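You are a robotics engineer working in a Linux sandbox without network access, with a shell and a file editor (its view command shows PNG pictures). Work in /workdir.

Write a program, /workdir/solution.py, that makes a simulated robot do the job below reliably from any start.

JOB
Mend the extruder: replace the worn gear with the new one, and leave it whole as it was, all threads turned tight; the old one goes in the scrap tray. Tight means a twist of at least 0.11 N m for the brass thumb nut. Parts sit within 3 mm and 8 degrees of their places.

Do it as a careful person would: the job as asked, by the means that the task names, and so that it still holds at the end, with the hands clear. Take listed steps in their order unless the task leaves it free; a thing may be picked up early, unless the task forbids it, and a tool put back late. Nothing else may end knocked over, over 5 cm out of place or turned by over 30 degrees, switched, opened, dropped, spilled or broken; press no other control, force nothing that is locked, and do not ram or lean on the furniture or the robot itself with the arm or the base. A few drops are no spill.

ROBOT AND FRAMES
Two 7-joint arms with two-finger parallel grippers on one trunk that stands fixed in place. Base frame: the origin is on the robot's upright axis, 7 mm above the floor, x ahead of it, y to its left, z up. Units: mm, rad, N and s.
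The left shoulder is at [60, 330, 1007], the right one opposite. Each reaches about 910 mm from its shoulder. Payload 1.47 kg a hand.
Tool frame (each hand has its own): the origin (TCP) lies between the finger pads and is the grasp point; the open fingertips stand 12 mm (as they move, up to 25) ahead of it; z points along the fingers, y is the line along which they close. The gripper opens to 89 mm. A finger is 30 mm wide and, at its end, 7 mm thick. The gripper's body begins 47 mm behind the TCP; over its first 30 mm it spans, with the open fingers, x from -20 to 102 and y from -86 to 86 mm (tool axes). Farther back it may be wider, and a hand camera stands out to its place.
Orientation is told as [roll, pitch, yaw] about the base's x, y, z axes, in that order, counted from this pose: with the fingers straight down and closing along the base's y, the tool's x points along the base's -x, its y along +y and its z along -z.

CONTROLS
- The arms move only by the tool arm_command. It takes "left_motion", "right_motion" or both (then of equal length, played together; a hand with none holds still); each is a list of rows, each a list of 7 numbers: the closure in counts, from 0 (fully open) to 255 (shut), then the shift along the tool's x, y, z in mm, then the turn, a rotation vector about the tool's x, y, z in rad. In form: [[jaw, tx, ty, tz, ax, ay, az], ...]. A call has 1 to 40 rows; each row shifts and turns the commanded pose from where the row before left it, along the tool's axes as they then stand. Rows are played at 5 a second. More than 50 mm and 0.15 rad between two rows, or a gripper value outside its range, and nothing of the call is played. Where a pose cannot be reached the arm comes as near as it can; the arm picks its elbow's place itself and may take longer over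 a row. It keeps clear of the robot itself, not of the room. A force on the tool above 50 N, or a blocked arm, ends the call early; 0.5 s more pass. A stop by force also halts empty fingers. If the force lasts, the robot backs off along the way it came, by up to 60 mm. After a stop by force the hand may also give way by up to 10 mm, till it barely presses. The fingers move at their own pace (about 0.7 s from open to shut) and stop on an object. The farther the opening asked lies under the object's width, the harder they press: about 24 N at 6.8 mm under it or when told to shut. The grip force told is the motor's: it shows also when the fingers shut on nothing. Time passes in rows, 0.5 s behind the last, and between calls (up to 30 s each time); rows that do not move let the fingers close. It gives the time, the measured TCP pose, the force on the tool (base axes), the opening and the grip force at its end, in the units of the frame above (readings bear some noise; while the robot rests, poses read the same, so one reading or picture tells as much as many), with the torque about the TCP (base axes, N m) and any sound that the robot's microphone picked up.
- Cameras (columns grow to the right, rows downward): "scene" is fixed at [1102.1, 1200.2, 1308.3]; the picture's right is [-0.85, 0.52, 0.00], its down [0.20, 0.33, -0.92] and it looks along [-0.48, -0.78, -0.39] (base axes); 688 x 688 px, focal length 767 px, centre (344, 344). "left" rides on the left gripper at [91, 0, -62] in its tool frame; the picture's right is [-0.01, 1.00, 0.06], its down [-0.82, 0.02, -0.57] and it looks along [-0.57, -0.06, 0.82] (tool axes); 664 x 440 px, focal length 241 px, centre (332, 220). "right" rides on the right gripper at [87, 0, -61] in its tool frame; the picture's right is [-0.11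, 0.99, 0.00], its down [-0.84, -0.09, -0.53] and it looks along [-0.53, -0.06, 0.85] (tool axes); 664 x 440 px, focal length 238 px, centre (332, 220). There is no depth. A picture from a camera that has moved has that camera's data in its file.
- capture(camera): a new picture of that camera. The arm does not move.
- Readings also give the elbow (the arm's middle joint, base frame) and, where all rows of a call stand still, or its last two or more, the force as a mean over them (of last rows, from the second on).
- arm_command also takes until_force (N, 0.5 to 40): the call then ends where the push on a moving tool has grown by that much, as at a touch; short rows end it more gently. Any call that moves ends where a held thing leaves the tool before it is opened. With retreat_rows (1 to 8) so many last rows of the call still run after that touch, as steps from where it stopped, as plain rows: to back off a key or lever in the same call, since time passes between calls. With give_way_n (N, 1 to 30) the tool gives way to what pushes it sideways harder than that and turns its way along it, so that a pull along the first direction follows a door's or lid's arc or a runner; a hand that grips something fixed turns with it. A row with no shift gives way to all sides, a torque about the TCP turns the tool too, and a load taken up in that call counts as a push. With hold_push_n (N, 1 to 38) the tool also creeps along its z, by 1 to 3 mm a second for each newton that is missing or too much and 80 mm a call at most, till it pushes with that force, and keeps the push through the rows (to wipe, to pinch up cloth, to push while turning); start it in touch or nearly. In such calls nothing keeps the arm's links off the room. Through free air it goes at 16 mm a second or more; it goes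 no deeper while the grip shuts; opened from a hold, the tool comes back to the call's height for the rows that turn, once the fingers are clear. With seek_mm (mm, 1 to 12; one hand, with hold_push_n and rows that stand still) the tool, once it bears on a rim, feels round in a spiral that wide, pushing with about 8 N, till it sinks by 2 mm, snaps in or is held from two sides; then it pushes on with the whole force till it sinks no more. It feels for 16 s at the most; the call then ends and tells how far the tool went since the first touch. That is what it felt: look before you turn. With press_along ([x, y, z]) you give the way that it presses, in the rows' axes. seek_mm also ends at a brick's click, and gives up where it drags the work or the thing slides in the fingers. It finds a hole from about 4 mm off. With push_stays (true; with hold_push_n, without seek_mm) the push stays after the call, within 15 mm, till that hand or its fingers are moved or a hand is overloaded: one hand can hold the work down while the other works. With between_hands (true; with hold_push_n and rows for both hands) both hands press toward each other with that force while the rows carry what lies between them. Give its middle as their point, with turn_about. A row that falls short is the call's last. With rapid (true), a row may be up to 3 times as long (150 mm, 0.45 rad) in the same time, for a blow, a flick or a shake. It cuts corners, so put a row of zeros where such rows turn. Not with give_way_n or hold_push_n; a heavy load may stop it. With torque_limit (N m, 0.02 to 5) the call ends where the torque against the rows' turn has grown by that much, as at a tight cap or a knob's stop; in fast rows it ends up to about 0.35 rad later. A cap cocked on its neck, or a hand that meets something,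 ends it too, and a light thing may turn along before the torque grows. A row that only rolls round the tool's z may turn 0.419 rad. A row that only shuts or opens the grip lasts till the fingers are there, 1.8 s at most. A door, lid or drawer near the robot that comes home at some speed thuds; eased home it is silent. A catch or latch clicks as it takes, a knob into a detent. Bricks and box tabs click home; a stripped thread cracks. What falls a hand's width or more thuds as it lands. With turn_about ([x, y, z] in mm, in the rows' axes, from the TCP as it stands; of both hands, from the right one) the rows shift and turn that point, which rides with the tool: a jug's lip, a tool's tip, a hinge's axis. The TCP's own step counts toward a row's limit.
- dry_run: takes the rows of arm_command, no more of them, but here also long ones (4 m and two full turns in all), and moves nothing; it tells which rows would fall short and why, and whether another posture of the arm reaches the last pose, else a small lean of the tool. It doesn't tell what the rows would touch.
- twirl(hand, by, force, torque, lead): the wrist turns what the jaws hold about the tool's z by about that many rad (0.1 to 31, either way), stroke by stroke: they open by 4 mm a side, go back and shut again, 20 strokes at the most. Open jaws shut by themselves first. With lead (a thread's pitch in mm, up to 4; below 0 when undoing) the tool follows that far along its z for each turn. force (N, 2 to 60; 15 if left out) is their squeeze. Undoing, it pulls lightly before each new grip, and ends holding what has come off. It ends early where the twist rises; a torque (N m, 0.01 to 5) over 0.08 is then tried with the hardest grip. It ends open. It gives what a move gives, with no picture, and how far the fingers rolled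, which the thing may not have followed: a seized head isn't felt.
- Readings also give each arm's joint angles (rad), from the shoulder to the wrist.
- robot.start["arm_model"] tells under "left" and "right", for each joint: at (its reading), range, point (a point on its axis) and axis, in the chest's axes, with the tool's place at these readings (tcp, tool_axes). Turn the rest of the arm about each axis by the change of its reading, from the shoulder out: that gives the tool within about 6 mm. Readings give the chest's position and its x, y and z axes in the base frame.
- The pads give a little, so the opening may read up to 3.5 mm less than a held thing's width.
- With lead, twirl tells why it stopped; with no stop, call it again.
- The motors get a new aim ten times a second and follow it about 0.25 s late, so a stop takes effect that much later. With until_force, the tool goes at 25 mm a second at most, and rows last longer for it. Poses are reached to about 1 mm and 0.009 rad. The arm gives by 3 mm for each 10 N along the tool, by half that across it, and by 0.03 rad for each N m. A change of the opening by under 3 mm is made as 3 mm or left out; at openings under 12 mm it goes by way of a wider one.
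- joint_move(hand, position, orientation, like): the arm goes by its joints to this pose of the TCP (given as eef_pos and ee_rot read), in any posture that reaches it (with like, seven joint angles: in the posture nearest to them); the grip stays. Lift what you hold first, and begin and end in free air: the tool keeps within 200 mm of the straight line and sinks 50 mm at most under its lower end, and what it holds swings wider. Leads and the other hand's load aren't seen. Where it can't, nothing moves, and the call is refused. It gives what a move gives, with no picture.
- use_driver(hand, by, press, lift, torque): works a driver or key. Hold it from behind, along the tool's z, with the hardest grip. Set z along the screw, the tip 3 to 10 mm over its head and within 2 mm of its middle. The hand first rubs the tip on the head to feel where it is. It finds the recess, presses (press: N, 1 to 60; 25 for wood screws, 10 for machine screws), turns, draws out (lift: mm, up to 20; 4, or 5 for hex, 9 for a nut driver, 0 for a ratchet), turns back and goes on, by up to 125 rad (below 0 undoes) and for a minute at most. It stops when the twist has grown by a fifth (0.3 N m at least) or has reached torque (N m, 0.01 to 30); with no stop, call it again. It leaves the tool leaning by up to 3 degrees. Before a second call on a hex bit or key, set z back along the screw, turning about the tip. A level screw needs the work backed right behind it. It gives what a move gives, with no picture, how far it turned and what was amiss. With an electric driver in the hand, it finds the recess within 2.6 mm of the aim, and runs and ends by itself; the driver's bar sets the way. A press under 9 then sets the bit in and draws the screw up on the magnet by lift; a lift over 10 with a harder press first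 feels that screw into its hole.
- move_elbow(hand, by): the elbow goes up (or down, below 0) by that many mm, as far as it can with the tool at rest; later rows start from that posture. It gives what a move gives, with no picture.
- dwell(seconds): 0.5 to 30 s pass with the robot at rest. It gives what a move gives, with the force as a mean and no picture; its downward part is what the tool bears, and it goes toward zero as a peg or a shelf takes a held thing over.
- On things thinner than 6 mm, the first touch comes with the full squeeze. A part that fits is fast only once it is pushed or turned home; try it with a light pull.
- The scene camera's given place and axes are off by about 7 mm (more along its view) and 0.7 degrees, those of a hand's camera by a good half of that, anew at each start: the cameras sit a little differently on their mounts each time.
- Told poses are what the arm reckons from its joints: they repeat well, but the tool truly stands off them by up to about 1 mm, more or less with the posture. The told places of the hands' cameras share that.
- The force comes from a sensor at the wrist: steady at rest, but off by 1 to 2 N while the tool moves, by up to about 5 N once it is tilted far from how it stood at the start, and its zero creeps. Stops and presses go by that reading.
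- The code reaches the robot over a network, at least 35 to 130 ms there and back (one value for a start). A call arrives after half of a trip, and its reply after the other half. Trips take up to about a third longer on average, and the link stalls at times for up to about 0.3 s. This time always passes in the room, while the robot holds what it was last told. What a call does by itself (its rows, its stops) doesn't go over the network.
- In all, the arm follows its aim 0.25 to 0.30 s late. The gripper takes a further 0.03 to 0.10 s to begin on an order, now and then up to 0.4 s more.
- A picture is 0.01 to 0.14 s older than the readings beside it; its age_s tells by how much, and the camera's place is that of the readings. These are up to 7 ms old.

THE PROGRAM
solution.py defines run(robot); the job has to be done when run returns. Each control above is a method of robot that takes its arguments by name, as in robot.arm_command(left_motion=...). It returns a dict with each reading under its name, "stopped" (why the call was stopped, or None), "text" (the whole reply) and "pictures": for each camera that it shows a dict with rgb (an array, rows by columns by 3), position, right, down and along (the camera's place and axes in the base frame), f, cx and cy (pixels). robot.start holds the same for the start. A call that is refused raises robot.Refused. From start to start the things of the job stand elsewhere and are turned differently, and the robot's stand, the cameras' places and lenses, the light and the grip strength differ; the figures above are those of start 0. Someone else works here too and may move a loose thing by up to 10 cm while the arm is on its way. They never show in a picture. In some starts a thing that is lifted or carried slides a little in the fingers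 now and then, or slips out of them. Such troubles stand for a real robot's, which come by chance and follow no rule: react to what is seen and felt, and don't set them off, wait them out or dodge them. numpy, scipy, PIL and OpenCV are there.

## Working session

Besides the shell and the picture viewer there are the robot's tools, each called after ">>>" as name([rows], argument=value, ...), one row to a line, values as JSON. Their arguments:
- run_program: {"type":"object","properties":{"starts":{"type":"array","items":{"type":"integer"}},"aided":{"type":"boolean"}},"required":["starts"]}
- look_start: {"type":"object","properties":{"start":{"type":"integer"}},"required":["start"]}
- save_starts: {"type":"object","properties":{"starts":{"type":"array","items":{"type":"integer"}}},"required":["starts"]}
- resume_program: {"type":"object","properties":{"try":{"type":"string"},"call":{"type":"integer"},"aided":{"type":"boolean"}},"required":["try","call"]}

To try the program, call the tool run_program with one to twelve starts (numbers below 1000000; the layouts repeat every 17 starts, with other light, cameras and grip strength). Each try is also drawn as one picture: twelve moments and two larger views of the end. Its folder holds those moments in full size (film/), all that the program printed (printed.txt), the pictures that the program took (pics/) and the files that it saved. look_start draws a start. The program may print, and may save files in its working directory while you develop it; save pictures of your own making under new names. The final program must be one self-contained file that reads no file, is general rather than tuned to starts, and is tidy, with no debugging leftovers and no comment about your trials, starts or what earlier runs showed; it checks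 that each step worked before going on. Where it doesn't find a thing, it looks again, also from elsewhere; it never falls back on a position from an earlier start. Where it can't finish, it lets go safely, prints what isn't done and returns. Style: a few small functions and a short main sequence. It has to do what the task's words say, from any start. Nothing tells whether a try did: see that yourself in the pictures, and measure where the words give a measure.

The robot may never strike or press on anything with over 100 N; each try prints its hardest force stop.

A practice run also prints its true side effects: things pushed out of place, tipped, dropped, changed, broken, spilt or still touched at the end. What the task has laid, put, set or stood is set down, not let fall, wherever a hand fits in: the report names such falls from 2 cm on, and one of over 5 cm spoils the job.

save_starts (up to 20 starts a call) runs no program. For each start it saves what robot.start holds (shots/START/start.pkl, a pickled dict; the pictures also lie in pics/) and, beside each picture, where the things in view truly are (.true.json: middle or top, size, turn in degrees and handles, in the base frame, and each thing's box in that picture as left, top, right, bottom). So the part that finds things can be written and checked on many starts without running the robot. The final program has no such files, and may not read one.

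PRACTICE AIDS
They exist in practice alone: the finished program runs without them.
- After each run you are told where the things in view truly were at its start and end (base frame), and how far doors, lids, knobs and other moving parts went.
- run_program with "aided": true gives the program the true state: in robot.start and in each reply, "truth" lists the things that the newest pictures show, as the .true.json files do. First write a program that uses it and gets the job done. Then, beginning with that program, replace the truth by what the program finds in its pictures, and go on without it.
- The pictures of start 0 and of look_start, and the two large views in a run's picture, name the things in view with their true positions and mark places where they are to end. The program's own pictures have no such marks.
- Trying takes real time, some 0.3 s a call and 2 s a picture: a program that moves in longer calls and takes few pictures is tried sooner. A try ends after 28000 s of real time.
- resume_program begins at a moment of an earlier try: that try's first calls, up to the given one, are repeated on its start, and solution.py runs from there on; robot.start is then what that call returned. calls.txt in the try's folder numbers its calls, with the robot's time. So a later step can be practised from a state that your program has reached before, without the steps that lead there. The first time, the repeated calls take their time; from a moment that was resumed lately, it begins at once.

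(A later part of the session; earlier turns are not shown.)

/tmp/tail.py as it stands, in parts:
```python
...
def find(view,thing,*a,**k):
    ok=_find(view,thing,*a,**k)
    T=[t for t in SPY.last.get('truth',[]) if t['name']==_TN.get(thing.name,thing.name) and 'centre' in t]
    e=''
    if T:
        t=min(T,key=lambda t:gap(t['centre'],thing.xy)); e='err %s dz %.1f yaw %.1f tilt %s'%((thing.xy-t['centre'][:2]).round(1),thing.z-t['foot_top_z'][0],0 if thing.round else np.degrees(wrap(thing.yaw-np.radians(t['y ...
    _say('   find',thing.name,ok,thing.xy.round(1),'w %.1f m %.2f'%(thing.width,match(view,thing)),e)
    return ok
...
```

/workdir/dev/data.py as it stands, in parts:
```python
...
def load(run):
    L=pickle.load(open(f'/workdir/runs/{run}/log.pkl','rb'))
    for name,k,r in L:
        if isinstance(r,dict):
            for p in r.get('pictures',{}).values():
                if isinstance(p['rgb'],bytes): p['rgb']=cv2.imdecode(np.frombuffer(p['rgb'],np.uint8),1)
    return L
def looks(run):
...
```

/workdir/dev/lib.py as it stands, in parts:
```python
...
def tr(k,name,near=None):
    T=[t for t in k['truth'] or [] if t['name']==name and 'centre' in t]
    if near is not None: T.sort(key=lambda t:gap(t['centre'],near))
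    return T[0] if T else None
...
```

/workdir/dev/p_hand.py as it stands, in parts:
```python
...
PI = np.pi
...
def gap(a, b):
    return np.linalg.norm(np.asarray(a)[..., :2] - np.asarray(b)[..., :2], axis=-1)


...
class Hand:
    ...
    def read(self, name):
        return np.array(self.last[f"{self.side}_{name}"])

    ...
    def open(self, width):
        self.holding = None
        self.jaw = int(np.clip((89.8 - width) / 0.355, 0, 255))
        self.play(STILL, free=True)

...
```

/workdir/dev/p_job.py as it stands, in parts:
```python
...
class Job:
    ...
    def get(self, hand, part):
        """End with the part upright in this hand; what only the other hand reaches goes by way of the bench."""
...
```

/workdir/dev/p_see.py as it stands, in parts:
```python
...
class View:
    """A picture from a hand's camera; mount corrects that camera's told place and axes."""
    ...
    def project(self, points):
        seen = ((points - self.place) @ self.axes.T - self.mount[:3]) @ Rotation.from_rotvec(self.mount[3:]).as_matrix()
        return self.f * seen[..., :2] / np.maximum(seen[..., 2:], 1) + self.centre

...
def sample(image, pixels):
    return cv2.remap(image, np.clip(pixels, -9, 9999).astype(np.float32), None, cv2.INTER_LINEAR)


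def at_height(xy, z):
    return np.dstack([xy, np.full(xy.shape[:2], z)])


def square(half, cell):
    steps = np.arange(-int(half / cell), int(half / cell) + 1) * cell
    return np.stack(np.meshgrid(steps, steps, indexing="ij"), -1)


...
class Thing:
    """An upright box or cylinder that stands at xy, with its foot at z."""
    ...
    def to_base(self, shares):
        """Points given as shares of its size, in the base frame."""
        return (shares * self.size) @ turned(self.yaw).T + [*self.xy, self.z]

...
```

View /workdir/out/a.png

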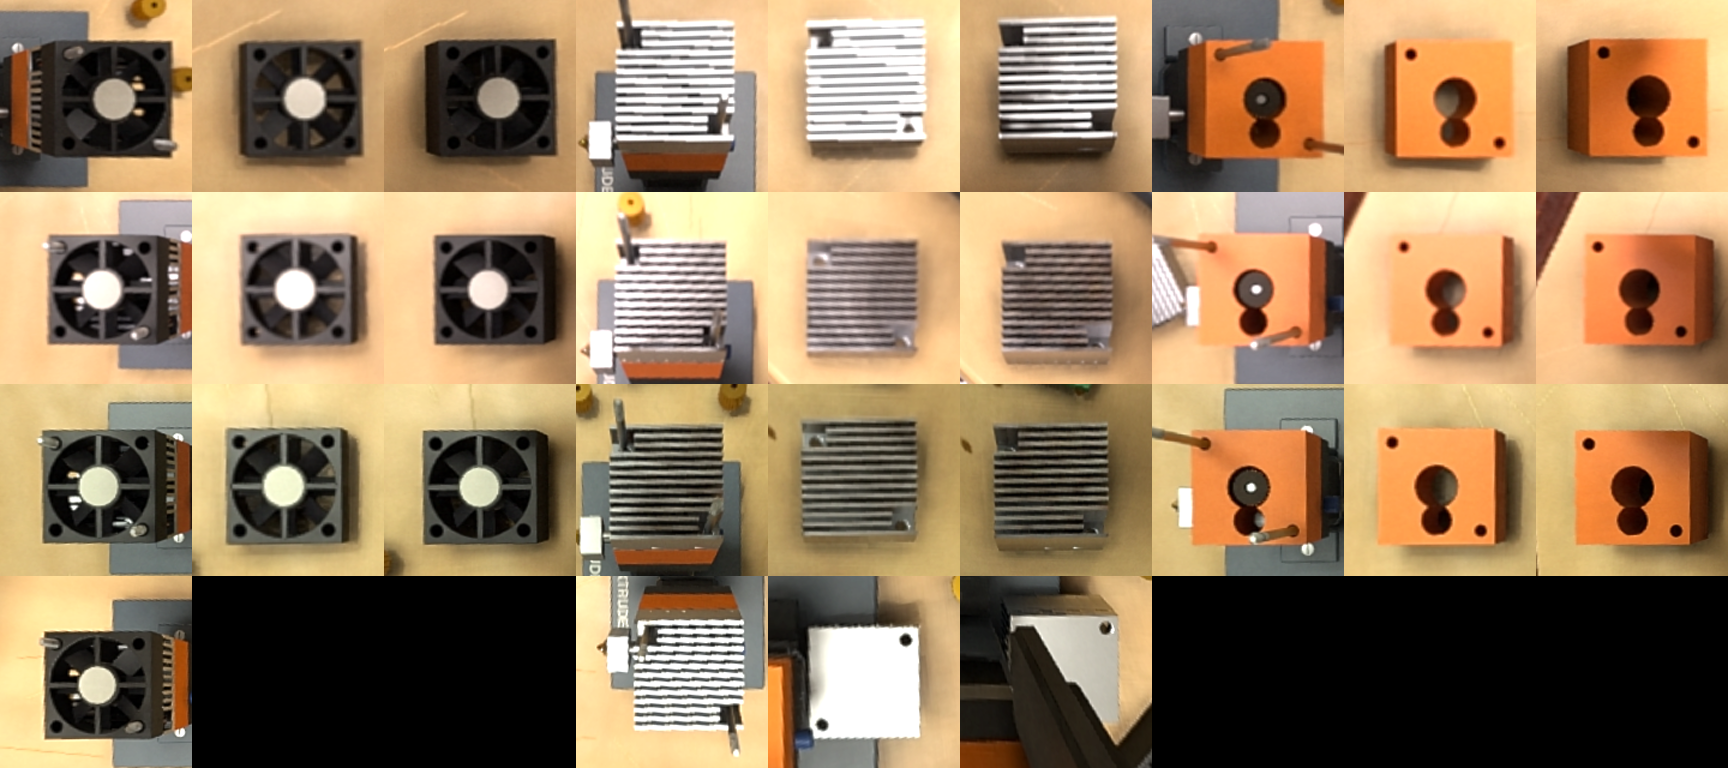

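```bash
cd /workdir; for d in runs/02[67]*; do if grep -q "dropped at" $d/printed.txt; then echo == $d; grep -E "dropped at|RECOV|LOST" $d/printed.txt | sed -E "s/\('extruder', \[[^]]*\], ([-0-9.]*), [0-9]*\),? ?/E\1 /" | cut -c1-150; fi; done
```

```text
== runs/026_start103
[79] dropped at 84 [E-95.0 ('cooling fan', [569.0, 338.0, 874.0], -89.0, 0)] believed [574. 325.] 0
[107] RECOVERED [E-95.0 ('cooling fan', [585.0, 422.0, 874.0], -92.0, 0)] believed [585. 420.] 3
[124] dropped at 19 [E-95.0 ('cooling fan', [549.0, 379.0, 893.0], 113.0, 90)] believed [574. 260.] 4
[176] LOST fan too often
[192] dropped at 11 [] believed [564. 251.] 0
[222] RECOVERED [E-100.0 ('finned cooler', [576.0, 397.0, 875.0], -172.0, 180)] believed [576. 396.] 17
[251] dropped at 64 [E-100.0 ('finned cooler', [577.0, 362.0, 875.0], -129.0, 0)] believed [568. 304.] 18
[287] RECOVERED [E-100.0 ('finned cooler', [593.0, 397.0, 875.0], -126.0, 0)] believed [592. 396.] 64
[304] dropped at 47 [E-100.0 ('finned cooler', [657.0, 317.0, 893.0], 25.0, 90)] believed [571. 288.] 64
[322] RECOVERED [E-100.0 ('finned cooler', [657.0, 317.0, 893.0], 25.0, 90)] believed [593. 396.] 44
[338] dropped at 84 [E-100.0 ('gear cover', [488.0, 348.0, 877.0], -99.0, 0)] believed [522. 315.] 0
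[356] RECOVERED [E-100.0 ('gear cover', [480.0, 396.0, 877.0], -95.0, 0)] believed [480. 396.] 4
[373] dropped at 83 [E-100.0 ('gear cover', [517.0, 313.0, 885.0], -83.0, 13)] believed [522. 316.] 5
[426] RECOVERED [E-100.0 ('gear cover', [480.0, 413.0, 877.0], -64.0, 0)] believed [480. 412.] 36
[443] dropped at 68 [E-100.0 ('gear cover', [529.0, 305.0, 887.0], -66.0, 0)] believed [533. 302.] 36
[478] RECOVERED [E-100.0 ('gear cover', [480.0, 412.0, 877.0], -50.0, 0)] believed [480. 412.] 50
== runs/026_start108
[78] dropped at 40 [E-57.0 ('cooling fan', [457.0, -20.0, 869.0], -16.0, 180)] believed [548. 102.] 0
[99] RECOVERED [E-57.0 ('cooling fan', [640.0, 37.0, 869.0], -41.0, 180)] believed [640.  37.] 15
[117] dropped at 88 [] believed [624.  59.] 15
[135] RECOVERED [E-57.0 ('cooling fan', [641.0, 35.0, 869.0], -41.0, 180)] believed [641.  35.] 15
[153] dropped at 73 [E-57.0 ('cooling fan', [635.0, 63.0, 874.0], -36.0, 169)] believed [617.  70.] 15
[188] RECOVERED [E-57.0 ('cooling fan', [641.0, 36.0, 869.0], -41.0, 180)] believed [641.  36.] 15
[203] dropped at 18 [E-57.0 ('finned cooler', [473.0, 57.0, 869.0], -41.0, 0)] believed [563. 118.] 0
[231] RECOVERED [] believed [504.  44.] -63
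[250] dropped at 53 [E-57.0 ('finned cooler', [-27.0, -956.0, 9.0], 97.0, 0)] believed [542.  90.] -63
[295] LOST cooler too often
[312] dropped at 17 [E-57.0 ('gear cover', [589.0, -4.0, 881.0], -171.0, 155)] believed [564. 119.] 0
[330] RECOVERED [] believed [505.  51.] -2
[348] dropped at 21 [E-57.0 ('gear cover', [567.0, 36.0, 877.0], -155.0, 15)] believed [562. 115.] -1
[383] RECOVERED [E-57.0 ('gear cover', [576.0, 284.0, 872.0], -170.0, 0)] believed [576. 284.] -24
[401] dropped at 26 [E-57.0 ('gear cover', [594.0, 290.0, 872.0], 147.0, 180)] believed [577. 158.] -24
[419] RECOVERED [E-57.0 ('gear cover', [576.0, 285.0, 872.0], 141.0, 180)] believed [576. 284.] -73
== runs/026_start110
[78] dropped at 33 [E-145.0 ('cooling fan', [691.0, 278.0, 861.0], 80.0, 180)] believed [623. 196.] 0
[98] RECOVERED [E-145.0 ('cooling fan', [672.0, 299.0, 861.0], 84.0, 180)] believed [672. 300.] 49
[115] dropped at 50 [E-145.0 ('cooling fan', [644.0, 249.0, 867.0], -143.0, 16)] believed [633. 210.] 49
[150] RECOVERED [E-145.0 ('cooling fan', [672.0, 300.0, 861.0], -96.0, 0)] believed [672. 300.] 49
[168] dropped at 90 [E-145.0 ('cooling fan', [650.0, 253.0, 867.0], -96.0, 11)] believed [649. 247.] 49
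[217] LOST fan too often
[232] dropped at 38 [] believed [576. 149.] 0
[250] RECOVERED [E-145.0 ('finned cooler', [503.0, 115.0, 861.0], -37.0, 180)] believed [504. 116.] -73
[267] dropped at 67 [E-145.0 ('finned cooler', [544.0, 119.0, 868.0], -23.0, 169)] believed [551. 137.] -72
[302] RECOVERED [E-145.0 ('finned cooler', [504.0, 116.0, 861.0], -38.0, 180)] believed [504. 116.] -73
[320] dropped at 64 [E-145.0 ('finned cooler', [541.0, 123.0, 867.0], -66.0, 168)] believed [553. 138.] -73
[365] RECOVERED [] believed [504. 116.] -102
[381] dropped at 88 [] believed [678. 108.] 0
[430] LOST cover too often
== runs/026_start211
[77] dropped at 86 [E-68.0 ('cooling fan', [569.0, 117.0, 870.0], -65.0, 0)] believed [560. 119.] 0
[95] RECOVERED [E-68.0 ('cooling fan', [544.0, 108.0, 870.0], -51.0, 0)] believed [545. 108.] 17
[112] dropped at 23 [E-68.0 ('cooling fan', [600.0, 78.0, 875.0], -178.0, 14)] believed [611. 158.] 17
[138] RECOVERED [E-69.0 ('cooling fan', [641.0, 43.0, 870.0], -173.0, 0)] believed [640.  53.] -16
[155] dropped at 48 [E-69.0 ('cooling fan', [447.0, 143.0, 10.0], 45.0, 0)] believed [591. 142.] -16
[202] LOST fan too often
[218] dropped at 69 [E-74.0 ('finned cooler', [672.0, 41.0, 870.0], 118.0, 180)] believed [643. 101.] 0
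[238] RECOVERED [E-74.0 ('finned cooler', [656.0, 60.0, 870.0], 127.0, 180)] believed [656.  60.] 21
[257] dropped at 17 [] believed [628. 150.] 21
[302] LOST cooler too often
[319] dropped at 73 [] believed [615. 241.] 0
[355] RECOVERED [E-74.0 ('gear cover', [648.0, 53.0, 873.0], -54.0, 0)] believed [648.  52.] -70
[373] dropped at 72 [E-74.0 ('gear cover', [678.0, 59.0, 873.0], -47.0, 180)] believed [638.  96.] -70
[393] RECOVERED [E-74.0 ('gear cover', [649.0, 52.0, 873.0], -54.0, 180)] believed [649.  52.] -70
[410] dropped at 29 [] believed [628. 138.] -70
[428] RECOVERED [E-74.0 ('gear cover', [595.0, 331.0, 873.0], 19.0, 0)] believed [593. 340.] 3
== runs/026_start225
[93] dropped at 10 [E-180.0 ('cooling fan', [614.0, 189.0, 964.0], 172.0, 24)] believed [611. 184.] 0
[128] RECOVERED [E-180.0 ('cooling fan', [530.0, 69.0, 869.0], 165.0, 0)] believed [528.  68.] -15
[146] dropped at 33 [E-180.0 ('cooling fan', [595.0, 24.0, 876.0], -29.0, 13)] believed [597. 165.] -15
[213] RECOVERED [E-180.0 ('cooling fan', [545.0, 93.0, 869.0], 6.0, 0)] believed [545.  92.] 5
[230] dropped at 83 [E-180.0 ('cooling fan', [549.0, 108.0, 869.0], -49.0, 0)] believed [568. 124.] 6
[266] RECOVERED [E-180.0 ('cooling fan', [530.0, 77.0, 869.0], -43.0, 0)] believed [528.  76.] 47
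[282] dropped at 74 [E-180.0 ('finned cooler', [579.0, 260.0, 876.0], 169.0, 13)] believed [571. 251.] 0
[321] LOST cooler too often
[337] dropped at 50 [E-180.0 ('gear cover', [596.0, 32.0, 879.0], 56.0, 161)] believed [617. 141.] 0
[355] RECOVERED [E-180.0 ('gear cover', [618.0, -5.0, 872.0], 15.0, 180)] believed [616.  -4.] -75
[373] dropped at 24 [E-180.0 ('gear cover', [677.0, 103.0, 872.0], 58.0, 0)] believed [618. 166.] -75
[410] RECOVERED [E-180.0 ('gear cover', [626.0, 5.0, 872.0], 92.0, 0)] believed [625.   4.] 2
[427] dropped at 49 [E-180.0 ('gear cover', [609.0, 74.0, 872.0], -33.0, 180)] believed [616. 142.] 2
[463] RECOVERED [E-180.0 ('gear cover', [617.0, -4.0, 872.0], -14.0, 180)] believed [617.  -5.] -14
== runs/026_start263
[78] dropped at 69 [E-144.0 ('cooling fan', [615.0, 242.0, 869.0], -144.0, 19)] believed [614. 233.] 0
[146] LOST fan too often
[162] dropped at 53 [E-144.0 ('finned cooler', [484.0, 92.0, 861.0], 177.0, 0)] believed [565. 140.] 0
[180] RECOVERED [E-144.0 ('finned cooler', [503.0, 108.0, 861.0], -158.0, 0)] believed [504. 108.] -14
[197] dropped at 81 [E-144.0 ('finned cooler', [542.0, 128.0, 868.0], -153.0, 13)] believed [540. 127.] -14
[246] LOST cooler too often
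[261] dropped at 73 [E-144.0 ('gear cover', [670.0, 115.0, 869.0], -136.0, 12)] believed [667. 118.] 0
[302] RECOVERED [E-144.0 ('gear cover', [696.0, 93.0, 864.0], -155.0, 0)] believed [696.  92.] -10
[321] dropped at 17 [E-144.0 ('gear cover', [691.0, 95.0, 864.0], 16.0, 0)] believed [624. 154.] -10
[343] RECOVERED [E-144.0 ('gear cover', [697.0, 91.0, 864.0], 26.0, 0)] believed [696.  92.] -10
[362] dropped at 75 [E-144.0 ('gear cover', [704.0, 93.0, 864.0], -13.0, 0)] believed [669. 116.] -10
[405] RECOVERED [E-144.0 ('gear cover', [697.0, 91.0, 864.0], 26.0, 0)] believed [697.  92.] -10
== runs/027_start104
[88] dropped at 89 [E-94.0 ('cooling fan', [586.0, 140.0, 869.0], -82.0, 0)] believed [605. 149.] 0
[107] RECOVERED [E-94.0 ('cooling fan', [569.0, 196.0, 869.0], -70.0, 0)] believed [568. 196.] 23
[126] dropped at 66 [E-94.0 ('cooling fan', [742.0, 314.0, 9.0], -12.0, 0)] believed [616. 195.] 23
[248] LOST fan too often
[267] dropped at 98 [E-94.0 ('finned cooler', [659.0, 95.0, 870.0], -93.0, 0)] believed [660.  96.] 0
[285] RECOVERED [E-94.0 ('finned cooler', [656.0, 76.0, 870.0], -110.0, 0)] believed [656.  76.] -17
[347] dropped at 76 [] believed [606. 189.] -40
[365] RECOVERED [E-94.0 ('finned cooler', [569.0, 188.0, 870.0], -57.0, 180)] believed [569. 188.] -53
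[382] dropped at 84 [E-94.0 ('finned cooler', [595.0, 194.0, 875.0], -50.0, 171)] believed [598. 195.] -53
[420] RECOVERED [E-94.0 ('finned cooler', [579.0, 196.0, 870.0], -71.0, 180)] believed [577. 196.] -67
[434] dropped at 97 [E-94.0 ('gear cover', [642.0, 81.0, 872.0], -81.0, 0)] believed [629. 110.] 0
[453] RECOVERED [E-94.0 ('gear cover', [655.0, 75.0, 872.0], -96.0, 0)] believed [655.  75.] -2
[470] dropped at 74 [E-94.0 ('gear cover', [648.0, 109.0, 878.0], -69.0, 11)] believed [641. 130.] -2
[504] RECOVERED [E-94.0 ('gear cover', [648.0, 69.0, 872.0], -158.0, 0)] believed [649.  68.] -64
[523] dropped at 81 [E-94.0 ('gear cover', [668.0, 96.0, 877.0], -144.0, 13)] believed [664. 112.] -64
[558] RECOVERED [E-94.0 ('gear cover', [655.0, 75.0, 872.0], 175.0, 0)] believed [656.  75.] -92
== runs/027_start110
[77] dropped at 75 [E-145.0 ('cooling fan', [537.0, 110.0, 861.0], -147.0, 0)] believed [542. 135.] 0
[99] RECOVERED [E-145.0 ('cooling fan', [505.0, 116.0, 861.0], -142.0, 0)] believed [505. 116.] 3
[116] dropped at 82 [E-145.0 ('cooling fan', [522.0, 115.0, 861.0], -151.0, 0)] believed [536. 131.] 3
[136] RECOVERED [E-145.0 ('cooling fan', [506.0, 116.0, 861.0], -142.0, 0)] believed [505. 116.] 3
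[163] dropped at 98 [E-145.0 ('cooling fan', [491.0, 138.0, 861.0], -135.0, 0)] believed [522. 125.] 2
[182] RECOVERED [E-145.0 ('cooling fan', [504.0, 115.0, 861.0], -142.0, 0)] believed [504. 115.] 3
[196] dropped at 77 [] believed [647. 234.] 0
[233] RECOVERED [E-145.0 ('finned cooler', [680.0, 299.0, 861.0], 104.0, 180)] believed [680. 300.] 69
[250] dropped at 88 [E-145.0 ('finned cooler', [662.0, 241.0, 867.0], 103.0, 169)] believed [651. 244.] 69
[268] RECOVERED [] believed [680. 299.] -21
[287] dropped at 87 [E-145.0 ('finned cooler', [668.0, 244.0, 861.0], 31.0, 180)] believed [651. 243.] -22
[307] RECOVERED [E-145.0 ('finned cooler', [680.0, 300.0, 861.0], -76.0, 180)] believed [680. 300.] -111
[321] dropped at 97 [E-145.0 ('gear cover', [588.0, 272.0, 873.0], -149.0, 16)] believed [582. 258.] 0
[357] RECOVERED [E-145.0 ('gear cover', [562.0, 331.0, 864.0], -119.0, 0)] believed [561. 332.] 26
[374] dropped at 93 [E-145.0 ('gear cover', [587.0, 246.0, 873.0], -128.0, 16)] believed [584. 254.] 26
[410] RECOVERED [E-145.0 ('gear cover', [562.0, 331.0, 864.0], -119.0, 0)] believed [561. 332.] 25
[428] dropped at 83 [E-145.0 ('gear cover', [585.0, 252.0, 871.0], -139.0, 18)] believed [588. 245.] 25
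[464] RECOVERED [E-145.0 ('gear cover', [560.0, 330.0, 864.0], -119.0, 0)] believed [560. 331.] 26
== runs/027_start225
[92] dropped at 66 [E-180.0 ('cooling fan', [579.0, 131.0, 876.0], 180.0, 16)] believed [578. 138.] 0
[129] RECOVERED [E-180.0 ('cooling fan', [545.0, 94.0, 869.0], -174.0, 0)] believed [544.  92.] 6
[148] dropped at 75 [E-180.0 ('cooling fan', [533.0, 129.0, 869.0], 141.0, 0)] believed [573. 131.] 6
[168] RECOVERED [E-180.0 ('cooling fan', [530.0, 70.0, 869.0], 110.0, 0)] believed [529.  68.] -70
[185] dropped at 95 [E-180.0 ('cooling fan', [567.0, 113.0, 874.0], 117.0, 9)] believed [562. 113.] -70
[235] RECOVERED [E-180.0 ('cooling fan', [530.0, 69.0, 869.0], 110.0, 0)] believed [529.  68.] -71
[249] dropped at 91 [E-180.0 ('finned cooler', [569.0, 278.0, 870.0], -180.0, 0)] believed [559. 265.] 0
[268] RECOVERED [E-180.0 ('finned cooler', [531.0, 317.0, 870.0], -15.0, 0)] believed [529. 308.] 165
[285] dropped at 82 [] believed [566. 257.] 165
[320] RECOVERED [E-180.0 ('finned cooler', [529.0, 310.0, 870.0], 165.0, 180)] believed [529. 308.] 165
[337] dropped at 71 [E-180.0 ('finned cooler', [581.0, 276.0, 870.0], 174.0, 180)] believed [572. 249.] 165
[384] RECOVERED [] believed [529. 308.] 75
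[398] dropped at 81 [] believed [614. 111.] 0
[462] LOST cover too often
== runs/027_start263
[76] dropped at 89 [E-144.0 ('cooling fan', [628.0, 287.0, 861.0], -176.0, 0)] believed [619. 254.] 0
[94] RECOVERED [E-144.0 ('cooling fan', [625.0, 309.0, 861.0], -170.0, 0)] believed [625. 309.] -26
[111] dropped at 83 [E-144.0 ('cooling fan', [614.0, 300.0, 861.0], 167.0, 0)] believed [619. 247.] -25
[129] RECOVERED [E-144.0 ('cooling fan', [625.0, 308.0, 861.0], 134.0, 0)] believed [625. 308.] -81
[146] dropped at 94 [E-144.0 ('cooling fan', [621.0, 254.0, 868.0], 178.0, 12)] believed [618. 259.] -81
[171] RECOVERED [E-144.0 ('cooling fan', [625.0, 305.0, 861.0], -170.0, 0)] believed [623. 308.] -116
[185] dropped at 91 [E-144.0 ('finned cooler', [521.0, 123.0, 861.0], -152.0, 0)] believed [531. 122.] 0
[203] RECOVERED [E-144.0 ('finned cooler', [502.0, 106.0, 861.0], -143.0, 0)] believed [504. 108.] 1
[220] dropped at 68 [E-144.0 ('finned cooler', [522.0, 124.0, 866.0], -176.0, 12)] believed [550. 132.] 1
[257] RECOVERED [E-144.0 ('finned cooler', [505.0, 108.0, 861.0], -157.0, 0)] believed [504. 107.] -13
[275] dropped at 92 [E-144.0 ('finned cooler', [529.0, 119.0, 861.0], -156.0, 0)] believed [530. 121.] -13
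[311] RECOVERED [E-144.0 ('finned cooler', [506.0, 108.0, 861.0], -157.0, 0)] believed [504. 108.] -13
[325] dropped at 90 [E-144.0 ('gear cover', [686.0, 106.0, 880.0], -71.0, 90)] believed [681. 106.] 0
[398] LOST cover too often
```

```bash
cd /workdir; cat > dev/t21.py <<'E'
# collect plate views
from lib import *
import os
out=[]
for d in sorted(glob.glob('/workdir/runs/02[2-8]*')):
    run=d[14:]
    if not os.path.exists(d+'/log.pkl'): continue
    s,L=looks(run)
    for nm,tn in (('fan','cooling fan'),('cooler','finned cooler'),('cover','gear cover')):
        for l in L:
            kind='ref' if 'take_off:'+nm in l['tag'] else 'close' if l['tag'].endswith('close_in:left:'+nm) else 'far' if l['tag'].endswith('locate:left:'+nm) else None
            t=tr(l,tn)
            if not kind or not t or t['centre'][2]<800: continue
            if gap(t['centre'],l['last']['left_eef_pos'])>(15 if kind!='far' else 100): continue
            out.append(dict(run=run,n=l['n'],name=nm,kind=kind,t=t,pic=dict(l['pic'],rgb=cv2.imencode('.png',l['pic']['rgb'])[1].tobytes())))
pickle.dump(out,open('/tmp/plates.pkl','wb')); print(len(out), out[0]['t'])
E
cd dev; time python3 t21.py
```

```text
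597 {'name': 'cooling fan', 'centre': [545.0, 238.0, 950.0], 'size': [47.0, 47.0, 10.0], 'yaw': -125.0, 'tilt': 0, 'foot_top_z': [945.0, 955.0]}
real	0m20.387s
user	0m19.861s
sys	0m0.644s
```

```bash
cd /workdir; cat > dev/t22.py <<'E'
from lib import *
D=pickle.load(open('/tmp/plates.pkl','rb'))
def pattern(view, plate, s):
    light = np.log(sample(view.rgb, view.project(plate.to_base(at_height(square(0.44, 0.01), 1)))).sum(2) + 45)
    return ndimage.gaussian_filter(np.abs(np.gradient(light)), (0, s, s)).ravel()
import os
if not os.path.exists('/tmp/plates2.pkl'):
    for d in D:
        t=d['t']; v=View(dict(d['pic'],rgb=cv2.imdecode(np.frombuffer(d['pic']['rgb'],np.uint8),1)),np.zeros(6))
        h={'fan':11,'cooler':12,'cover':17}[d['name']]*max(t['size'])/50
        th=Thing(d['name'],'orange' if d['name']=='cover' else 'grey',np.array([max(t['size'])]*2+[h]),False,np.array(t['centre'][:2]),t['centre'][2]-h/2,np.radians(t['yaw']))
        b=replace(th); d['ok']=find(v,th,10,stretch=0.03)
        if gap(b.xy,th.xy)>8: th=b; d['ok']=False
        d['th']=th.__dict__
    pickle.dump(D,open('/tmp/plates2.pkl','wb'))
D=pickle.load(open('/tmp/plates2.pkl','rb'))
S=float(sys.argv[1]); ref={}; R={}
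for d in D:
    if not d['ok'] and d['kind']!='ref': continue
    v=View(dict(d['pic'],rgb=cv2.imdecode(np.frombuffer(d['pic']['rgb'],np.uint8),1)),np.zeros(6)); th=Thing(**d['th']); key=(d['run'],d['name'])
    if d['kind']=='ref': ref.setdefault(key,pattern(v,th,S)); continue
    if key not in ref: continue
    l=[np.corrcoef(ref[key],pattern(v,replace(th,yaw=th.yaw+k*PI/2),S))[0,1] for k in range(4)]
    tilt=d['t']['tilt']
    R.setdefault((d['name'],d['kind'],'flat' if tilt<3 else 'tilted' if tilt<45 else 'flipped' if tilt>135 else 'edge'),[]).append(l)
for k in sorted(R):
    a=np.array(R[k]); print(k,len(a),'own',np.percentile(a[:,0],[0,5,50,100]).round(2),'max',a.max(1).max().round(2),'margin90',np.percentile(a[:,0]-a[:,1::2].max(1),[0,5,50]).round(2),'margin180',np.percentile(a[:,0]-a[:,2],[0,5,50]).round(2))
E
cd dev; time python3 t22.py 4;  python3 t22.py 2.5
```

```text
('cooler', 'close', 'flat') 38 own [0.57 0.58 0.93 0.97] max 0.97 margin90 [1.07 1.09 1.75] margin180 [-0.08 -0.06  0.05]
('cooler', 'close', 'flipped') 19 own [-0.19 -0.17 -0.06  0.03] max 0.08 margin90 [-0.26 -0.16 -0.05] margin180 [-0.16 -0.05  0.03]
('cooler', 'close', 'tilted') 6 own [0.85 0.85 0.9  0.91] max 0.92 margin90 [1.64 1.65 1.71] margin180 [-0.06 -0.05 -0.02]
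('cooler', 'far', 'flat') 40 own [0.32 0.7  0.94 0.98] max 0.98 margin90 [0.62 1.37 1.77] margin180 [-0.15 -0.05  0.05]
('cooler', 'far', 'flipped') 58 own [-0.18 -0.17 -0.12  0.13] max 0.31 margin90 [-0.38 -0.37 -0.3 ] margin180 [-0.12 -0.12 -0.02]
('cooler', 'far', 'tilted') 6 own [0.79 0.8  0.82 0.83] max 0.87 margin90 [1.49 1.52 1.63] margin180 [-0.05 -0.05 -0.04]
('cover', 'close', 'flat') 48 own [0.58 0.77 0.83 0.89] max 0.89 margin90 [0.48 0.59 0.67] margin180 [0.27 0.3  0.38]
('cover', 'close', 'flipped') 3 own [0.5  0.5  0.51 0.56] max 0.56 margin90 [0.06 0.06 0.08] margin180 [0.29 0.3  0.37]
('cover', 'close', 'tilted') 8 own [0.21 0.27 0.49 0.7 ] max 0.7 margin90 [0.11 0.12 0.26] margin180 [0.12 0.14 0.26]
('cover', 'far', 'flat') 49 own [0.75 0.79 0.86 0.9 ] max 0.9 margin90 [0.51 0.57 0.73] margin180 [0.25 0.31 0.49]
('cover', 'far', 'flipped') 2 own [0.37 0.37 0.44 0.51] max 0.51 margin90 [-0.15 -0.13 -0.02] margin180 [0.23 0.24 0.32]
('cover', 'far', 'tilted') 8 own [0.5  0.54 0.73 0.81] max 0.81 margin90 [0.4  0.41 0.54] margin180 [0.25 0.26 0.34]
('fan', 'close', 'flat') 61 own [0.48 0.55 0.72 0.84] max 0.84 margin90 [-0.17 -0.13  0.1 ] margin180 [-0.13 -0.04  0.08]
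('fan', 'close', 'flipped') 8 own [0.16 0.21 0.32 0.4 ] max 0.44 margin90 [-0.14 -0.13 -0.09] margin180 [-0.27 -0.22  0.01]
('fan', 'close', 'tilted') 18 own [0.06 0.1  0.33 0.6 ] max 0.61 margin90 [-0.26 -0.25 -0.04] margin180 [-0.13 -0.13 -0.06]
('fan', 'far', 'flat') 68 own [-0.32  0.4   0.67  0.83] max 0.83 margin90 [-0.19 -0.16  0.05] margin180 [-0.26 -0.14  0.11]
('fan', 'far', 'flipped') 7 own [0.2  0.21 0.33 0.38] max 0.44 margin90 [-0.15 -0.14 -0.03] margin180 [-0.24 -0.17  0.05]
('fan', 'far', 'tilted') 17 own [-0.08 -0.03  0.51  0.7 ] max 0.7 margin90 [-0.11 -0.1   0.02] margin180 [-0.2  -0.07  0.09]
('cooler', 'close', 'flat') 38 own [0.53 0.54 0.91 0.96] max 0.96 margin90 [1.   1.02 1.7 ] margin180 [-0.09 -0.05  0.05]
('cooler', 'close', 'flipped') 19 own [-0.17 -0.16 -0.06  0.03] max 0.08 margin90 [-0.25 -0.14 -0.05] margin180 [-0.14 -0.05  0.03]
('cooler', 'close', 'tilted') 6 own [0.82 0.83 0.87 0.88] max 0.9 margin90 [1.59 1.6  1.66] margin180 [-0.05 -0.05 -0.02]
('cooler', 'far', 'flat') 40 own [0.29 0.66 0.91 0.96] max 0.96 margin90 [0.55 1.29 1.71] margin180 [-0.15 -0.04  0.05]
('cooler', 'far', 'flipped') 58 own [-0.16 -0.13 -0.11  0.12] max 0.27 margin90 [-0.33 -0.32 -0.25] margin180 [-0.11 -0.1  -0.02]
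('cooler', 'far', 'tilted') 6 own [0.74 0.75 0.79 0.8 ] max 0.84 margin90 [1.38 1.43 1.56] margin180 [-0.05 -0.05 -0.04]
('cover', 'close', 'flat') 48 own [0.42 0.76 0.81 0.87] max 0.87 margin90 [0.38 0.51 0.58] margin180 [0.25 0.28 0.36]
('cover', 'close', 'flipped') 3 own [0.53 0.54 0.55 0.58] max 0.58 margin90 [0.09 0.09 0.13] margin180 [0.3  0.3  0.33]
('cover', 'close', 'tilted') 8 own [0.13 0.16 0.36 0.59] max 0.59 margin90 [0.06 0.07 0.19] margin180 [0.12 0.12 0.16]
('cover', 'far', 'flat') 49 own [0.73 0.76 0.84 0.89] max 0.89 margin90 [0.45 0.5  0.65] margin180 [0.25 0.3  0.47]
('cover', 'far', 'flipped') 2 own [0.42 0.42 0.47 0.53] max 0.53 margin90 [-0.09 -0.08  0.02] margin180 [0.23 0.24 0.3 ]
('cover', 'far', 'tilted') 8 own [0.34 0.39 0.64 0.77] max 0.77 margin90 [0.26 0.29 0.39] margin180 [0.19 0.19 0.26]
('fan', 'close', 'flat') 61 own [0.49 0.56 0.74 0.84] max 0.84 margin90 [-0.21 -0.13  0.1 ] margin180 [-0.14 -0.09  0.11]
('fan', 'close', 'flipped') 8 own [0.17 0.21 0.36 0.38] max 0.51 margin90 [-0.12 -0.12 -0.09] margin180 [-0.26 -0.22 -0.  ]
('fan', 'close', 'tilted') 18 own [0.07 0.08 0.31 0.58] max 0.58 margin90 [-0.2  -0.2  -0.03] margin180 [-0.11 -0.1  -0.05]
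('fan', 'far', 'flat') 68 own [-0.23  0.43  0.66  0.81] max 0.81 margin90 [-0.17 -0.11  0.04] margin180 [-0.2  -0.08  0.09]
('fan', 'far', 'flipped') 7 own [0.21 0.23 0.34 0.42] max 0.48 margin90 [-0.12 -0.12 -0.04] margin180 [-0.21 -0.16  0.02]
('fan', 'far', 'tilted') 17 own [-0.08 -0.03  0.49  0.66] max 0.66 margin90 [-0.07 -0.07 -0.  ] margin180 [-0.14 -0.03  0.06]
real	1m12.323s
user	1m11.908s
sys	0m0.596s
```

```bash
cd /workdir; cat > dev/t23.py <<'E'
from lib import *
import os
D=pickle.load(open('/tmp/plates2.pkl','rb'))
if not os.path.exists('/tmp/plates3.pkl'):
    for d in D:
        v=View(dict(d['pic'],rgb=cv2.imdecode(np.frombuffer(d['pic']['rgb'],np.uint8),1)),np.zeros(6)); th=Thing(**d['th'])
        d['light']=np.log(sample(v.rgb, v.project(th.to_base(at_height(square(0.44, 0.01), 1)))).sum(2) + 45); del d['pic']
    pickle.dump(D,open('/tmp/plates3.pkl','wb'))
D=pickle.load(open('/tmp/plates3.pkl','rb'))
S=float(sys.argv[1]); W=float(sys.argv[2]); ref={}; R={}
def pattern(light):
    g=np.abs(np.gradient(light))
    return ndimage.gaussian_filter([*(g-g.mean()), W*(light-light.mean())], (0, S, S)).ravel()
for d in D:
    if not d['ok'] and d['kind']!='ref': continue
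    key=(d['run'],d['name'])
    if d['kind']=='ref': ref.setdefault(key,pattern(d['light'])); continue
    if key not in ref or d['kind']=='far': continue
    l=[np.corrcoef(ref[key],pattern(np.rot90(m,k)))[0,1] for m in (d['light'],d['light'].T) for k in range(4)]
    tilt=d['t']['tilt']
    R.setdefault((d['name'],'flat' if tilt<3 else 'tilted' if tilt<45 else 'flipped' if tilt>135 else 'edge'),[]).append(l)
    if len(sys.argv)>3 and tilt<3 and l[0]<0.66: print(d['run'],d['n'],d['name'],d['t']['centre'],np.round(l,2))
for k in sorted(R):
    a=np.array(R[k]); print(k,len(a),'own',np.percentile(a[:,0],[0,5,50,100]).round(2),'max',a.max().round(2),'m90',np.percentile(a[:,0]-a[:,1:4:2].max(1),[0,50]).round(2),'m180',np.percentile(a[:,0]-a[:,2],[0,50]).round(2),'mirror',np.percentile(a[:,:4].max(1)-a[:,4:].max(1),[0,50,100]).round(2))
E
cd dev; python3 t23.py 4 0; echo;  python3 t23.py 4 0.08 v; echo;  python3 t23.py 3 0.15
```

```text
('cooler', 'flat') 38 own [0.57 0.58 0.93 0.97] max 0.97 m90 [1.07 1.75] m180 [-0.08  0.05] mirror [-0.01  0.07  0.11]
('cooler', 'flipped') 19 own [-0.19 -0.17 -0.06  0.03] max 0.12 m90 [-0.26 -0.05] m180 [-0.16  0.03] mirror [-0.11 -0.    0.07]
('cooler', 'tilted') 6 own [0.85 0.85 0.9  0.91] max 0.92 m90 [1.64 1.71] m180 [-0.06 -0.02] mirror [0.03 0.04 0.07]
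('cover', 'flat') 48 own [0.58 0.77 0.83 0.89] max 0.89 m90 [0.48 0.67] m180 [0.27 0.38] mirror [0.14 0.25 0.32]
('cover', 'flipped') 3 own [0.5  0.5  0.51 0.56] max 0.86 m90 [0.06 0.08] m180 [0.29 0.37] mirror [-0.34 -0.3  -0.3 ]
('cover', 'tilted') 8 own [0.21 0.27 0.49 0.7 ] max 0.7 m90 [0.11 0.26] m180 [0.12 0.26] mirror [-0.02  0.07  0.17]
('fan', 'flat') 61 own [0.48 0.55 0.72 0.84] max 0.84 m90 [-0.17  0.1 ] m180 [-0.13  0.08] mirror [-0.02  0.05  0.15]
('fan', 'flipped') 8 own [0.16 0.21 0.32 0.4 ] max 0.44 m90 [-0.14 -0.09] m180 [-0.27  0.01] mirror [0.04 0.05 0.13]
('fan', 'tilted') 18 own [0.06 0.1  0.33 0.6 ] max 0.61 m90 [-0.26 -0.04] m180 [-0.13 -0.06] mirror [-0.1   0.02  0.13]

025_start211 211 cover [648.0, 309.0, 873.0] [0.65 0.23 0.3  0.14 0.3  0.21 0.24 0.56]
025_start235 242 fan [535.0, 107.0, 866.0] [0.66 0.61 0.63 0.63 0.63 0.64 0.61 0.62]
025_start263 244 fan [537.0, 285.0, 861.0] [0.62 0.51 0.59 0.54 0.57 0.61 0.54 0.57]
025_start274 266 fan [569.0, 187.0, 869.0] [0.59 0.5  0.52 0.53 0.52 0.57 0.52 0.52]
026_start103 260 cooler [577.0, 362.0, 875.0] [ 0.55 -0.49  0.51 -0.49 -0.56  0.43 -0.55  0.45]
026_start103 278 cooler [597.0, 394.0, 875.0] [ 0.57 -0.5   0.49 -0.51 -0.54  0.42 -0.56  0.51]
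026_start103 296 cooler [593.0, 397.0, 875.0] [ 0.56 -0.49  0.49 -0.49 -0.54  0.42 -0.55  0.49]
026_start110 141 fan [672.0, 299.0, 861.0] [0.66 0.7  0.67 0.71 0.67 0.67 0.72 0.65]
026_start110 159 fan [672.0, 300.0, 861.0] [0.64 0.69 0.66 0.7  0.65 0.66 0.71 0.63]
026_start211 147 fan [641.0, 43.0, 870.0] [0.65 0.6  0.59 0.85 0.61 0.57 0.72 0.74]
027_start104 97 fan [586.0, 140.0, 869.0] [0.52 0.54 0.56 0.51 0.52 0.54 0.52 0.57]
027_start104 116 fan [569.0, 196.0, 869.0] [0.53 0.54 0.56 0.51 0.52 0.53 0.54 0.57]
027_start110 89 fan [537.0, 110.0, 861.0] [0.63 0.69 0.58 0.6  0.64 0.6  0.62 0.62]
027_start110 125 fan [522.0, 115.0, 861.0] [0.62 0.68 0.56 0.61 0.64 0.59 0.6  0.62]
027_start110 155 fan [495.0, 144.0, 861.0] [0.65 0.74 0.61 0.61 0.65 0.64 0.65 0.63]
027_start263 85 fan [628.0, 287.0, 861.0] [0.66 0.59 0.68 0.62 0.6  0.59 0.62 0.67]
027_start263 103 fan [625.0, 309.0, 861.0] [0.64 0.58 0.69 0.61 0.59 0.56 0.62 0.66]
028_start310 320 fan [599.0, 207.0, 953.0] [0.65 0.58 0.6  0.79 0.56 0.58 0.76 0.65]
('cooler', 'flat') 38 own [0.55 0.57 0.92 0.97] max 0.97 m90 [1.04 1.73] m180 [-0.07  0.04] mirror [-0.01  0.07  0.1 ]
('cooler', 'flipped') 19 own [-0.18 -0.16 -0.06  0.04] max 0.1 m90 [-0.26 -0.07] m180 [-0.14  0.04] mirror [-0.09  0.01  0.07]
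('cooler', 'tilted') 6 own [0.83 0.83 0.88 0.89] max 0.91 m90 [1.61 1.69] m180 [-0.06 -0.03] mirror [0.03 0.04 0.07]
('cover', 'flat') 48 own [0.65 0.8  0.83 0.9 ] max 0.9 m90 [0.41 0.62] m180 [0.29 0.41] mirror [0.09 0.2  0.28]
('cover', 'flipped') 3 own [0.58 0.58 0.6  0.64] max 0.87 m90 [0.1  0.19] m180 [0.26 0.38] mirror [-0.26 -0.24 -0.22]
('cover', 'tilted') 8 own [0.28 0.32 0.52 0.73] max 0.73 m90 [0.11 0.23] m180 [0.15 0.26] mirror [-0.02  0.06  0.15]
('fan', 'flat') 61 own [0.52 0.62 0.77 0.87] max 0.87 m90 [-0.2   0.08] m180 [-0.12  0.08] mirror [-0.01  0.05  0.12]
('fan', 'flipped') 8 own [0.3  0.32 0.41 0.44] max 0.56 m90 [-0.1  -0.08] m180 [-0.2   0.03] mirror [0.03 0.06 0.1 ]
('fan', 'tilted') 18 own [0.13 0.25 0.48 0.68] max 0.68 m90 [-0.19 -0.02] m180 [-0.14 -0.05] mirror [-0.06  0.03  0.07]

('cooler', 'flat') 38 own [0.49 0.52 0.87 0.95] max 0.95 m90 [0.92 1.6 ] m180 [-0.07  0.04] mirror [-0.01  0.08  0.12]
('cooler', 'flipped') 19 own [-0.16 -0.16 -0.06  0.1 ] max 0.14 m90 [-0.25 -0.11] m180 [-0.09  0.02] mirror [-0.07  0.02  0.08]
('cooler', 'tilted') 6 own [0.76 0.76 0.82 0.84] max 0.86 m90 [1.49 1.58] m180 [-0.07 -0.03] mirror [0.02 0.03 0.07]
('cover', 'flat') 48 own [0.64 0.8  0.84 0.91] max 0.91 m90 [0.34 0.56] m180 [0.31 0.43] mirror [0.03 0.14 0.22]
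('cover', 'flipped') 3 own [0.67 0.67 0.68 0.72] max 0.87 m90 [0.14 0.3 ] m180 [0.24 0.37] mirror [-0.18 -0.17 -0.15]
('cover', 'tilted') 8 own [0.29 0.32 0.51 0.73] max 0.73 m90 [0.05 0.18] m180 [0.18 0.25] mirror [-0.05  0.06  0.12]
('fan', 'flat') 61 own [0.55 0.65 0.81 0.89] max 0.89 m90 [-0.22  0.06] m180 [-0.13  0.09] mirror [-0.01  0.04  0.11]
('fan', 'flipped') 8 own [0.34 0.35 0.49 0.55] max 0.68 m90 [-0.09 -0.07] m180 [-0.16  0.03] mirror [0.01 0.04 0.07]
('fan', 'tilted') 18 own [0.18 0.33 0.56 0.73] max 0.74 m90 [-0.12 -0.05] m180 [-0.14 -0.03] mirror [-0.03  0.01  0.06]
```

```bash
cd /workdir; cat > dev/moved2.py <<'E'
import sys,pickle,glob,numpy as np,os
for d in sorted(glob.glob(f'/workdir/runs/0*')):
    if not os.path.exists(d+'/log.pkl') or 'no longer there' not in open(d+'/printed.txt').read(): continue
    L=pickle.load(open(d+'/log.pkl','rb')); n=0; last={}
    for name,k,r in L:
        if name=='print': continue
        n+=name!='start'
        for t in r.get('truth',[]):
            if 'centre' not in t or 'nut' in t['name']: continue
            c=np.array(t['centre']); key=t['name']
            if key in last and np.linalg.norm(c-last[key][0])>15 and abs(c[2]-last[key][0][2])<2 and c[2]<890 and max(r.get('left_grip_force',0),r.get('right_grip_force',0))<3:
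                print(d[14:],key,n,round(np.linalg.norm(c-last[key][0])),'turn',(t['yaw']-last[key][1]+180)%360-180)
            last[key]=(c,t['yaw'])
E
python3 dev/moved2.py
```

```text
015_start10 new gear 206 70 turn 0.0
016_start18 finned cooler 218 53 turn -2.0
016_start2 new gear 195 57 turn -3.0
025_start263 worn gear 136 96 turn -1.0
026_start103 cooling fan 86 77 turn -5.0
027_start104 finned cooler 306 55 turn 2.0
027_start110 cooling fan 143 30 turn -1.0
028_start300 cooling fan 237 77 turn -2.0
028_start307 new gear 144 31 turn -2.0
028_start310 cooling fan 264 53 turn -2.0
```

```bash
cd /workdir/dev; sed -e 's/^def pattern(light):/def pattern(light):\n    light=np.exp(light*float(os.environ["P"]))/' t23.py > t24.py; for P in 0.5 1; do for W in 0 0.1 0.2; do echo P $P W $W; P=$P python3 t24.py 4 $W | grep -v tilted; done; done
```

```text
P 0.5 W 0
('cooler', 'flat') 38 own [0.59 0.62 0.94 0.98] max 0.98 m90 [1.1  1.77] m180 [-0.14  0.03] mirror [0.01 0.08 0.14]
('cooler', 'flipped') 19 own [-0.19 -0.17 -0.08  0.05] max 0.16 m90 [-0.24 -0.06] m180 [-0.15  0.04] mirror [-0.12  0.    0.06]
('cover', 'flat') 48 own [0.56 0.78 0.82 0.88] max 0.88 m90 [0.49 0.7 ] m180 [0.27 0.39] mirror [0.15 0.29 0.35]
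('cover', 'flipped') 3 own [0.49 0.49 0.5  0.5 ] max 0.85 m90 [0.   0.08] m180 [0.31 0.35] mirror [-0.37 -0.35 -0.31]
('fan', 'flat') 61 own [0.51 0.55 0.73 0.85] max 0.85 m90 [-0.17  0.07] m180 [-0.12  0.06] mirror [-0.05  0.03  0.14]
('fan', 'flipped') 8 own [0.07 0.13 0.3  0.32] max 0.37 m90 [-0.1  -0.03] m180 [-0.3   0.04] mirror [0.01 0.03 0.13]
P 0.5 W 0.1
('cooler', 'flat') 38 own [0.56 0.58 0.92 0.97] max 0.97 m90 [1.07 1.73] m180 [-0.14  0.03] mirror [0.01 0.08 0.12]
('cooler', 'flipped') 19 own [-0.18 -0.16 -0.06  0.08] max 0.11 m90 [-0.24 -0.08] m180 [-0.12  0.03] mirror [-0.08  0.02  0.07]
('cover', 'flat') 48 own [0.65 0.8  0.84 0.9 ] max 0.9 m90 [0.39 0.62] m180 [0.29 0.43] mirror [0.06 0.21 0.31]
('cover', 'flipped') 3 own [0.6  0.6  0.61 0.64] max 0.86 m90 [0.11 0.19] m180 [0.25 0.35] mirror [-0.25 -0.23 -0.22]
('fan', 'flat') 61 own [0.61 0.67 0.82 0.91] max 0.91 m90 [-0.15  0.04] m180 [-0.08  0.06] mirror [-0.03  0.03  0.08]
('fan', 'flipped') 8 own [0.3  0.3  0.45 0.47] max 0.55 m90 [-0.06 -0.03] m180 [-0.19  0.05] mirror [0.01 0.02 0.08]
P 0.5 W 0.2
('cooler', 'flat') 38 own [0.5  0.51 0.87 0.96] max 0.96 m90 [0.93 1.62] m180 [-0.12  0.03] mirror [0.01 0.08 0.12]
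('cooler', 'flipped') 19 own [-0.16 -0.15 -0.07  0.21] max 0.21 m90 [-0.24 -0.09] m180 [-0.1   0.04] mirror [-0.03  0.03  0.08]
('cover', 'flat') 48 own [0.71 0.79 0.88 0.93] max 0.93 m90 [0.32 0.54] m180 [0.3  0.46] mirror [0.01 0.14 0.27]
('cover', 'flipped') 3 own [0.68 0.69 0.71 0.75] max 0.86 m90 [0.13 0.3 ] m180 [0.21 0.34] mirror [-0.16 -0.16 -0.12]
('fan', 'flat') 61 own [0.68 0.73 0.88 0.94] max 0.94 m90 [-0.16  0.03] m180 [-0.07  0.06] mirror [-0.02  0.01  0.06]
('fan', 'flipped') 8 own [0.29 0.31 0.58 0.62] max 0.71 m90 [-0.05 -0.03] m180 [-0.11  0.05] mirror [-0.01  0.02  0.04]
P 1 W 0
('cooler', 'flat') 38 own [0.6  0.64 0.93 0.96] max 0.96 m90 [1.11 1.76] m180 [-0.23  0.03] mirror [0.02 0.09 0.16]
('cooler', 'flipped') 19 own [-0.19 -0.18 -0.09  0.06] max 0.18 m90 [-0.25 -0.08] m180 [-0.14  0.01] mirror [-0.12 -0.    0.03]
('cover', 'flat') 48 own [0.53 0.73 0.78 0.86] max 0.86 m90 [0.5 0.7] m180 [0.24 0.38] mirror [0.15 0.31 0.39]
('cover', 'flipped') 3 own [0.45 0.45 0.45 0.5 ] max 0.84 m90 [-0.05  0.03] m180 [0.32 0.33] mirror [-0.38 -0.34 -0.32]
('fan', 'flat') 61 own [0.51 0.57 0.74 0.88] max 0.88 m90 [-0.18  0.05] m180 [-0.14  0.05] mirror [-0.06  0.02  0.11]
('fan', 'flipped') 8 own [-0.01  0.06  0.23  0.29] max 0.3 m90 [-0.06  0.01] m180 [-0.31  0.06] mirror [-0.02  0.02  0.11]
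P 1 W 0.1
('cooler', 'flat') 38 own [0.57 0.6  0.92 0.96] max 0.96 m90 [1.07 1.72] m180 [-0.23  0.03] mirror [0.03 0.08 0.15]
('cooler', 'flipped') 19 own [-0.17 -0.16 -0.07  0.12] max 0.13 m90 [-0.23 -0.12] m180 [-0.12  0.02] mirror [-0.07  0.01  0.1 ]
('cover', 'flat') 48 own [0.63 0.75 0.83 0.9 ] max 0.9 m90 [0.37 0.61] m180 [0.27 0.42] mirror [0.05 0.23 0.34]
('cover', 'flipped') 3 own [0.58 0.58 0.6  0.6 ] max 0.83 m90 [0.12 0.13] m180 [0.25 0.33] mirror [-0.26 -0.23 -0.22]
('fan', 'flat') 61 own [0.65 0.73 0.85 0.93] max 0.93 m90 [-0.12  0.03] m180 [-0.08  0.04] mirror [-0.03  0.01  0.06]
('fan', 'flipped') 8 own [0.22 0.23 0.43 0.47] max 0.51 m90 [-0.04  0.  ] m180 [-0.19  0.06] mirror [-0.01  0.01  0.07]
P 1 W 0.2
('cooler', 'flat') 38 own [0.5  0.52 0.87 0.95] max 0.95 m90 [0.93 1.63] m180 [-0.22  0.03] mirror [0.03 0.08 0.14]
('cooler', 'flipped') 19 own [-0.15 -0.15 -0.08  0.24] max 0.24 m90 [-0.27 -0.1 ] m180 [-0.14  0.05] mirror [-0.04  0.03  0.07]
('cover', 'flat') 48 own [0.69 0.75 0.87 0.93] max 0.93 m90 [0.3  0.54] m180 [0.24 0.45] mirror [-0.    0.15  0.33]
('cover', 'flipped') 3 own [0.66 0.66 0.68 0.72] max 0.84 m90 [0.13 0.24] m180 [0.2  0.32] mirror [-0.18 -0.15 -0.11]
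('fan', 'flat') 61 own [0.74 0.79 0.9  0.96] max 0.96 m90 [-0.11  0.02] m180 [-0.05  0.04] mirror [-0.02  0.01  0.04]
('fan', 'flipped') 8 own [0.23 0.25 0.59 0.62] max 0.69 m90 [-0.05 -0.  ] m180 [-0.1   0.05] mirror [-0.02  0.01  0.04]
```

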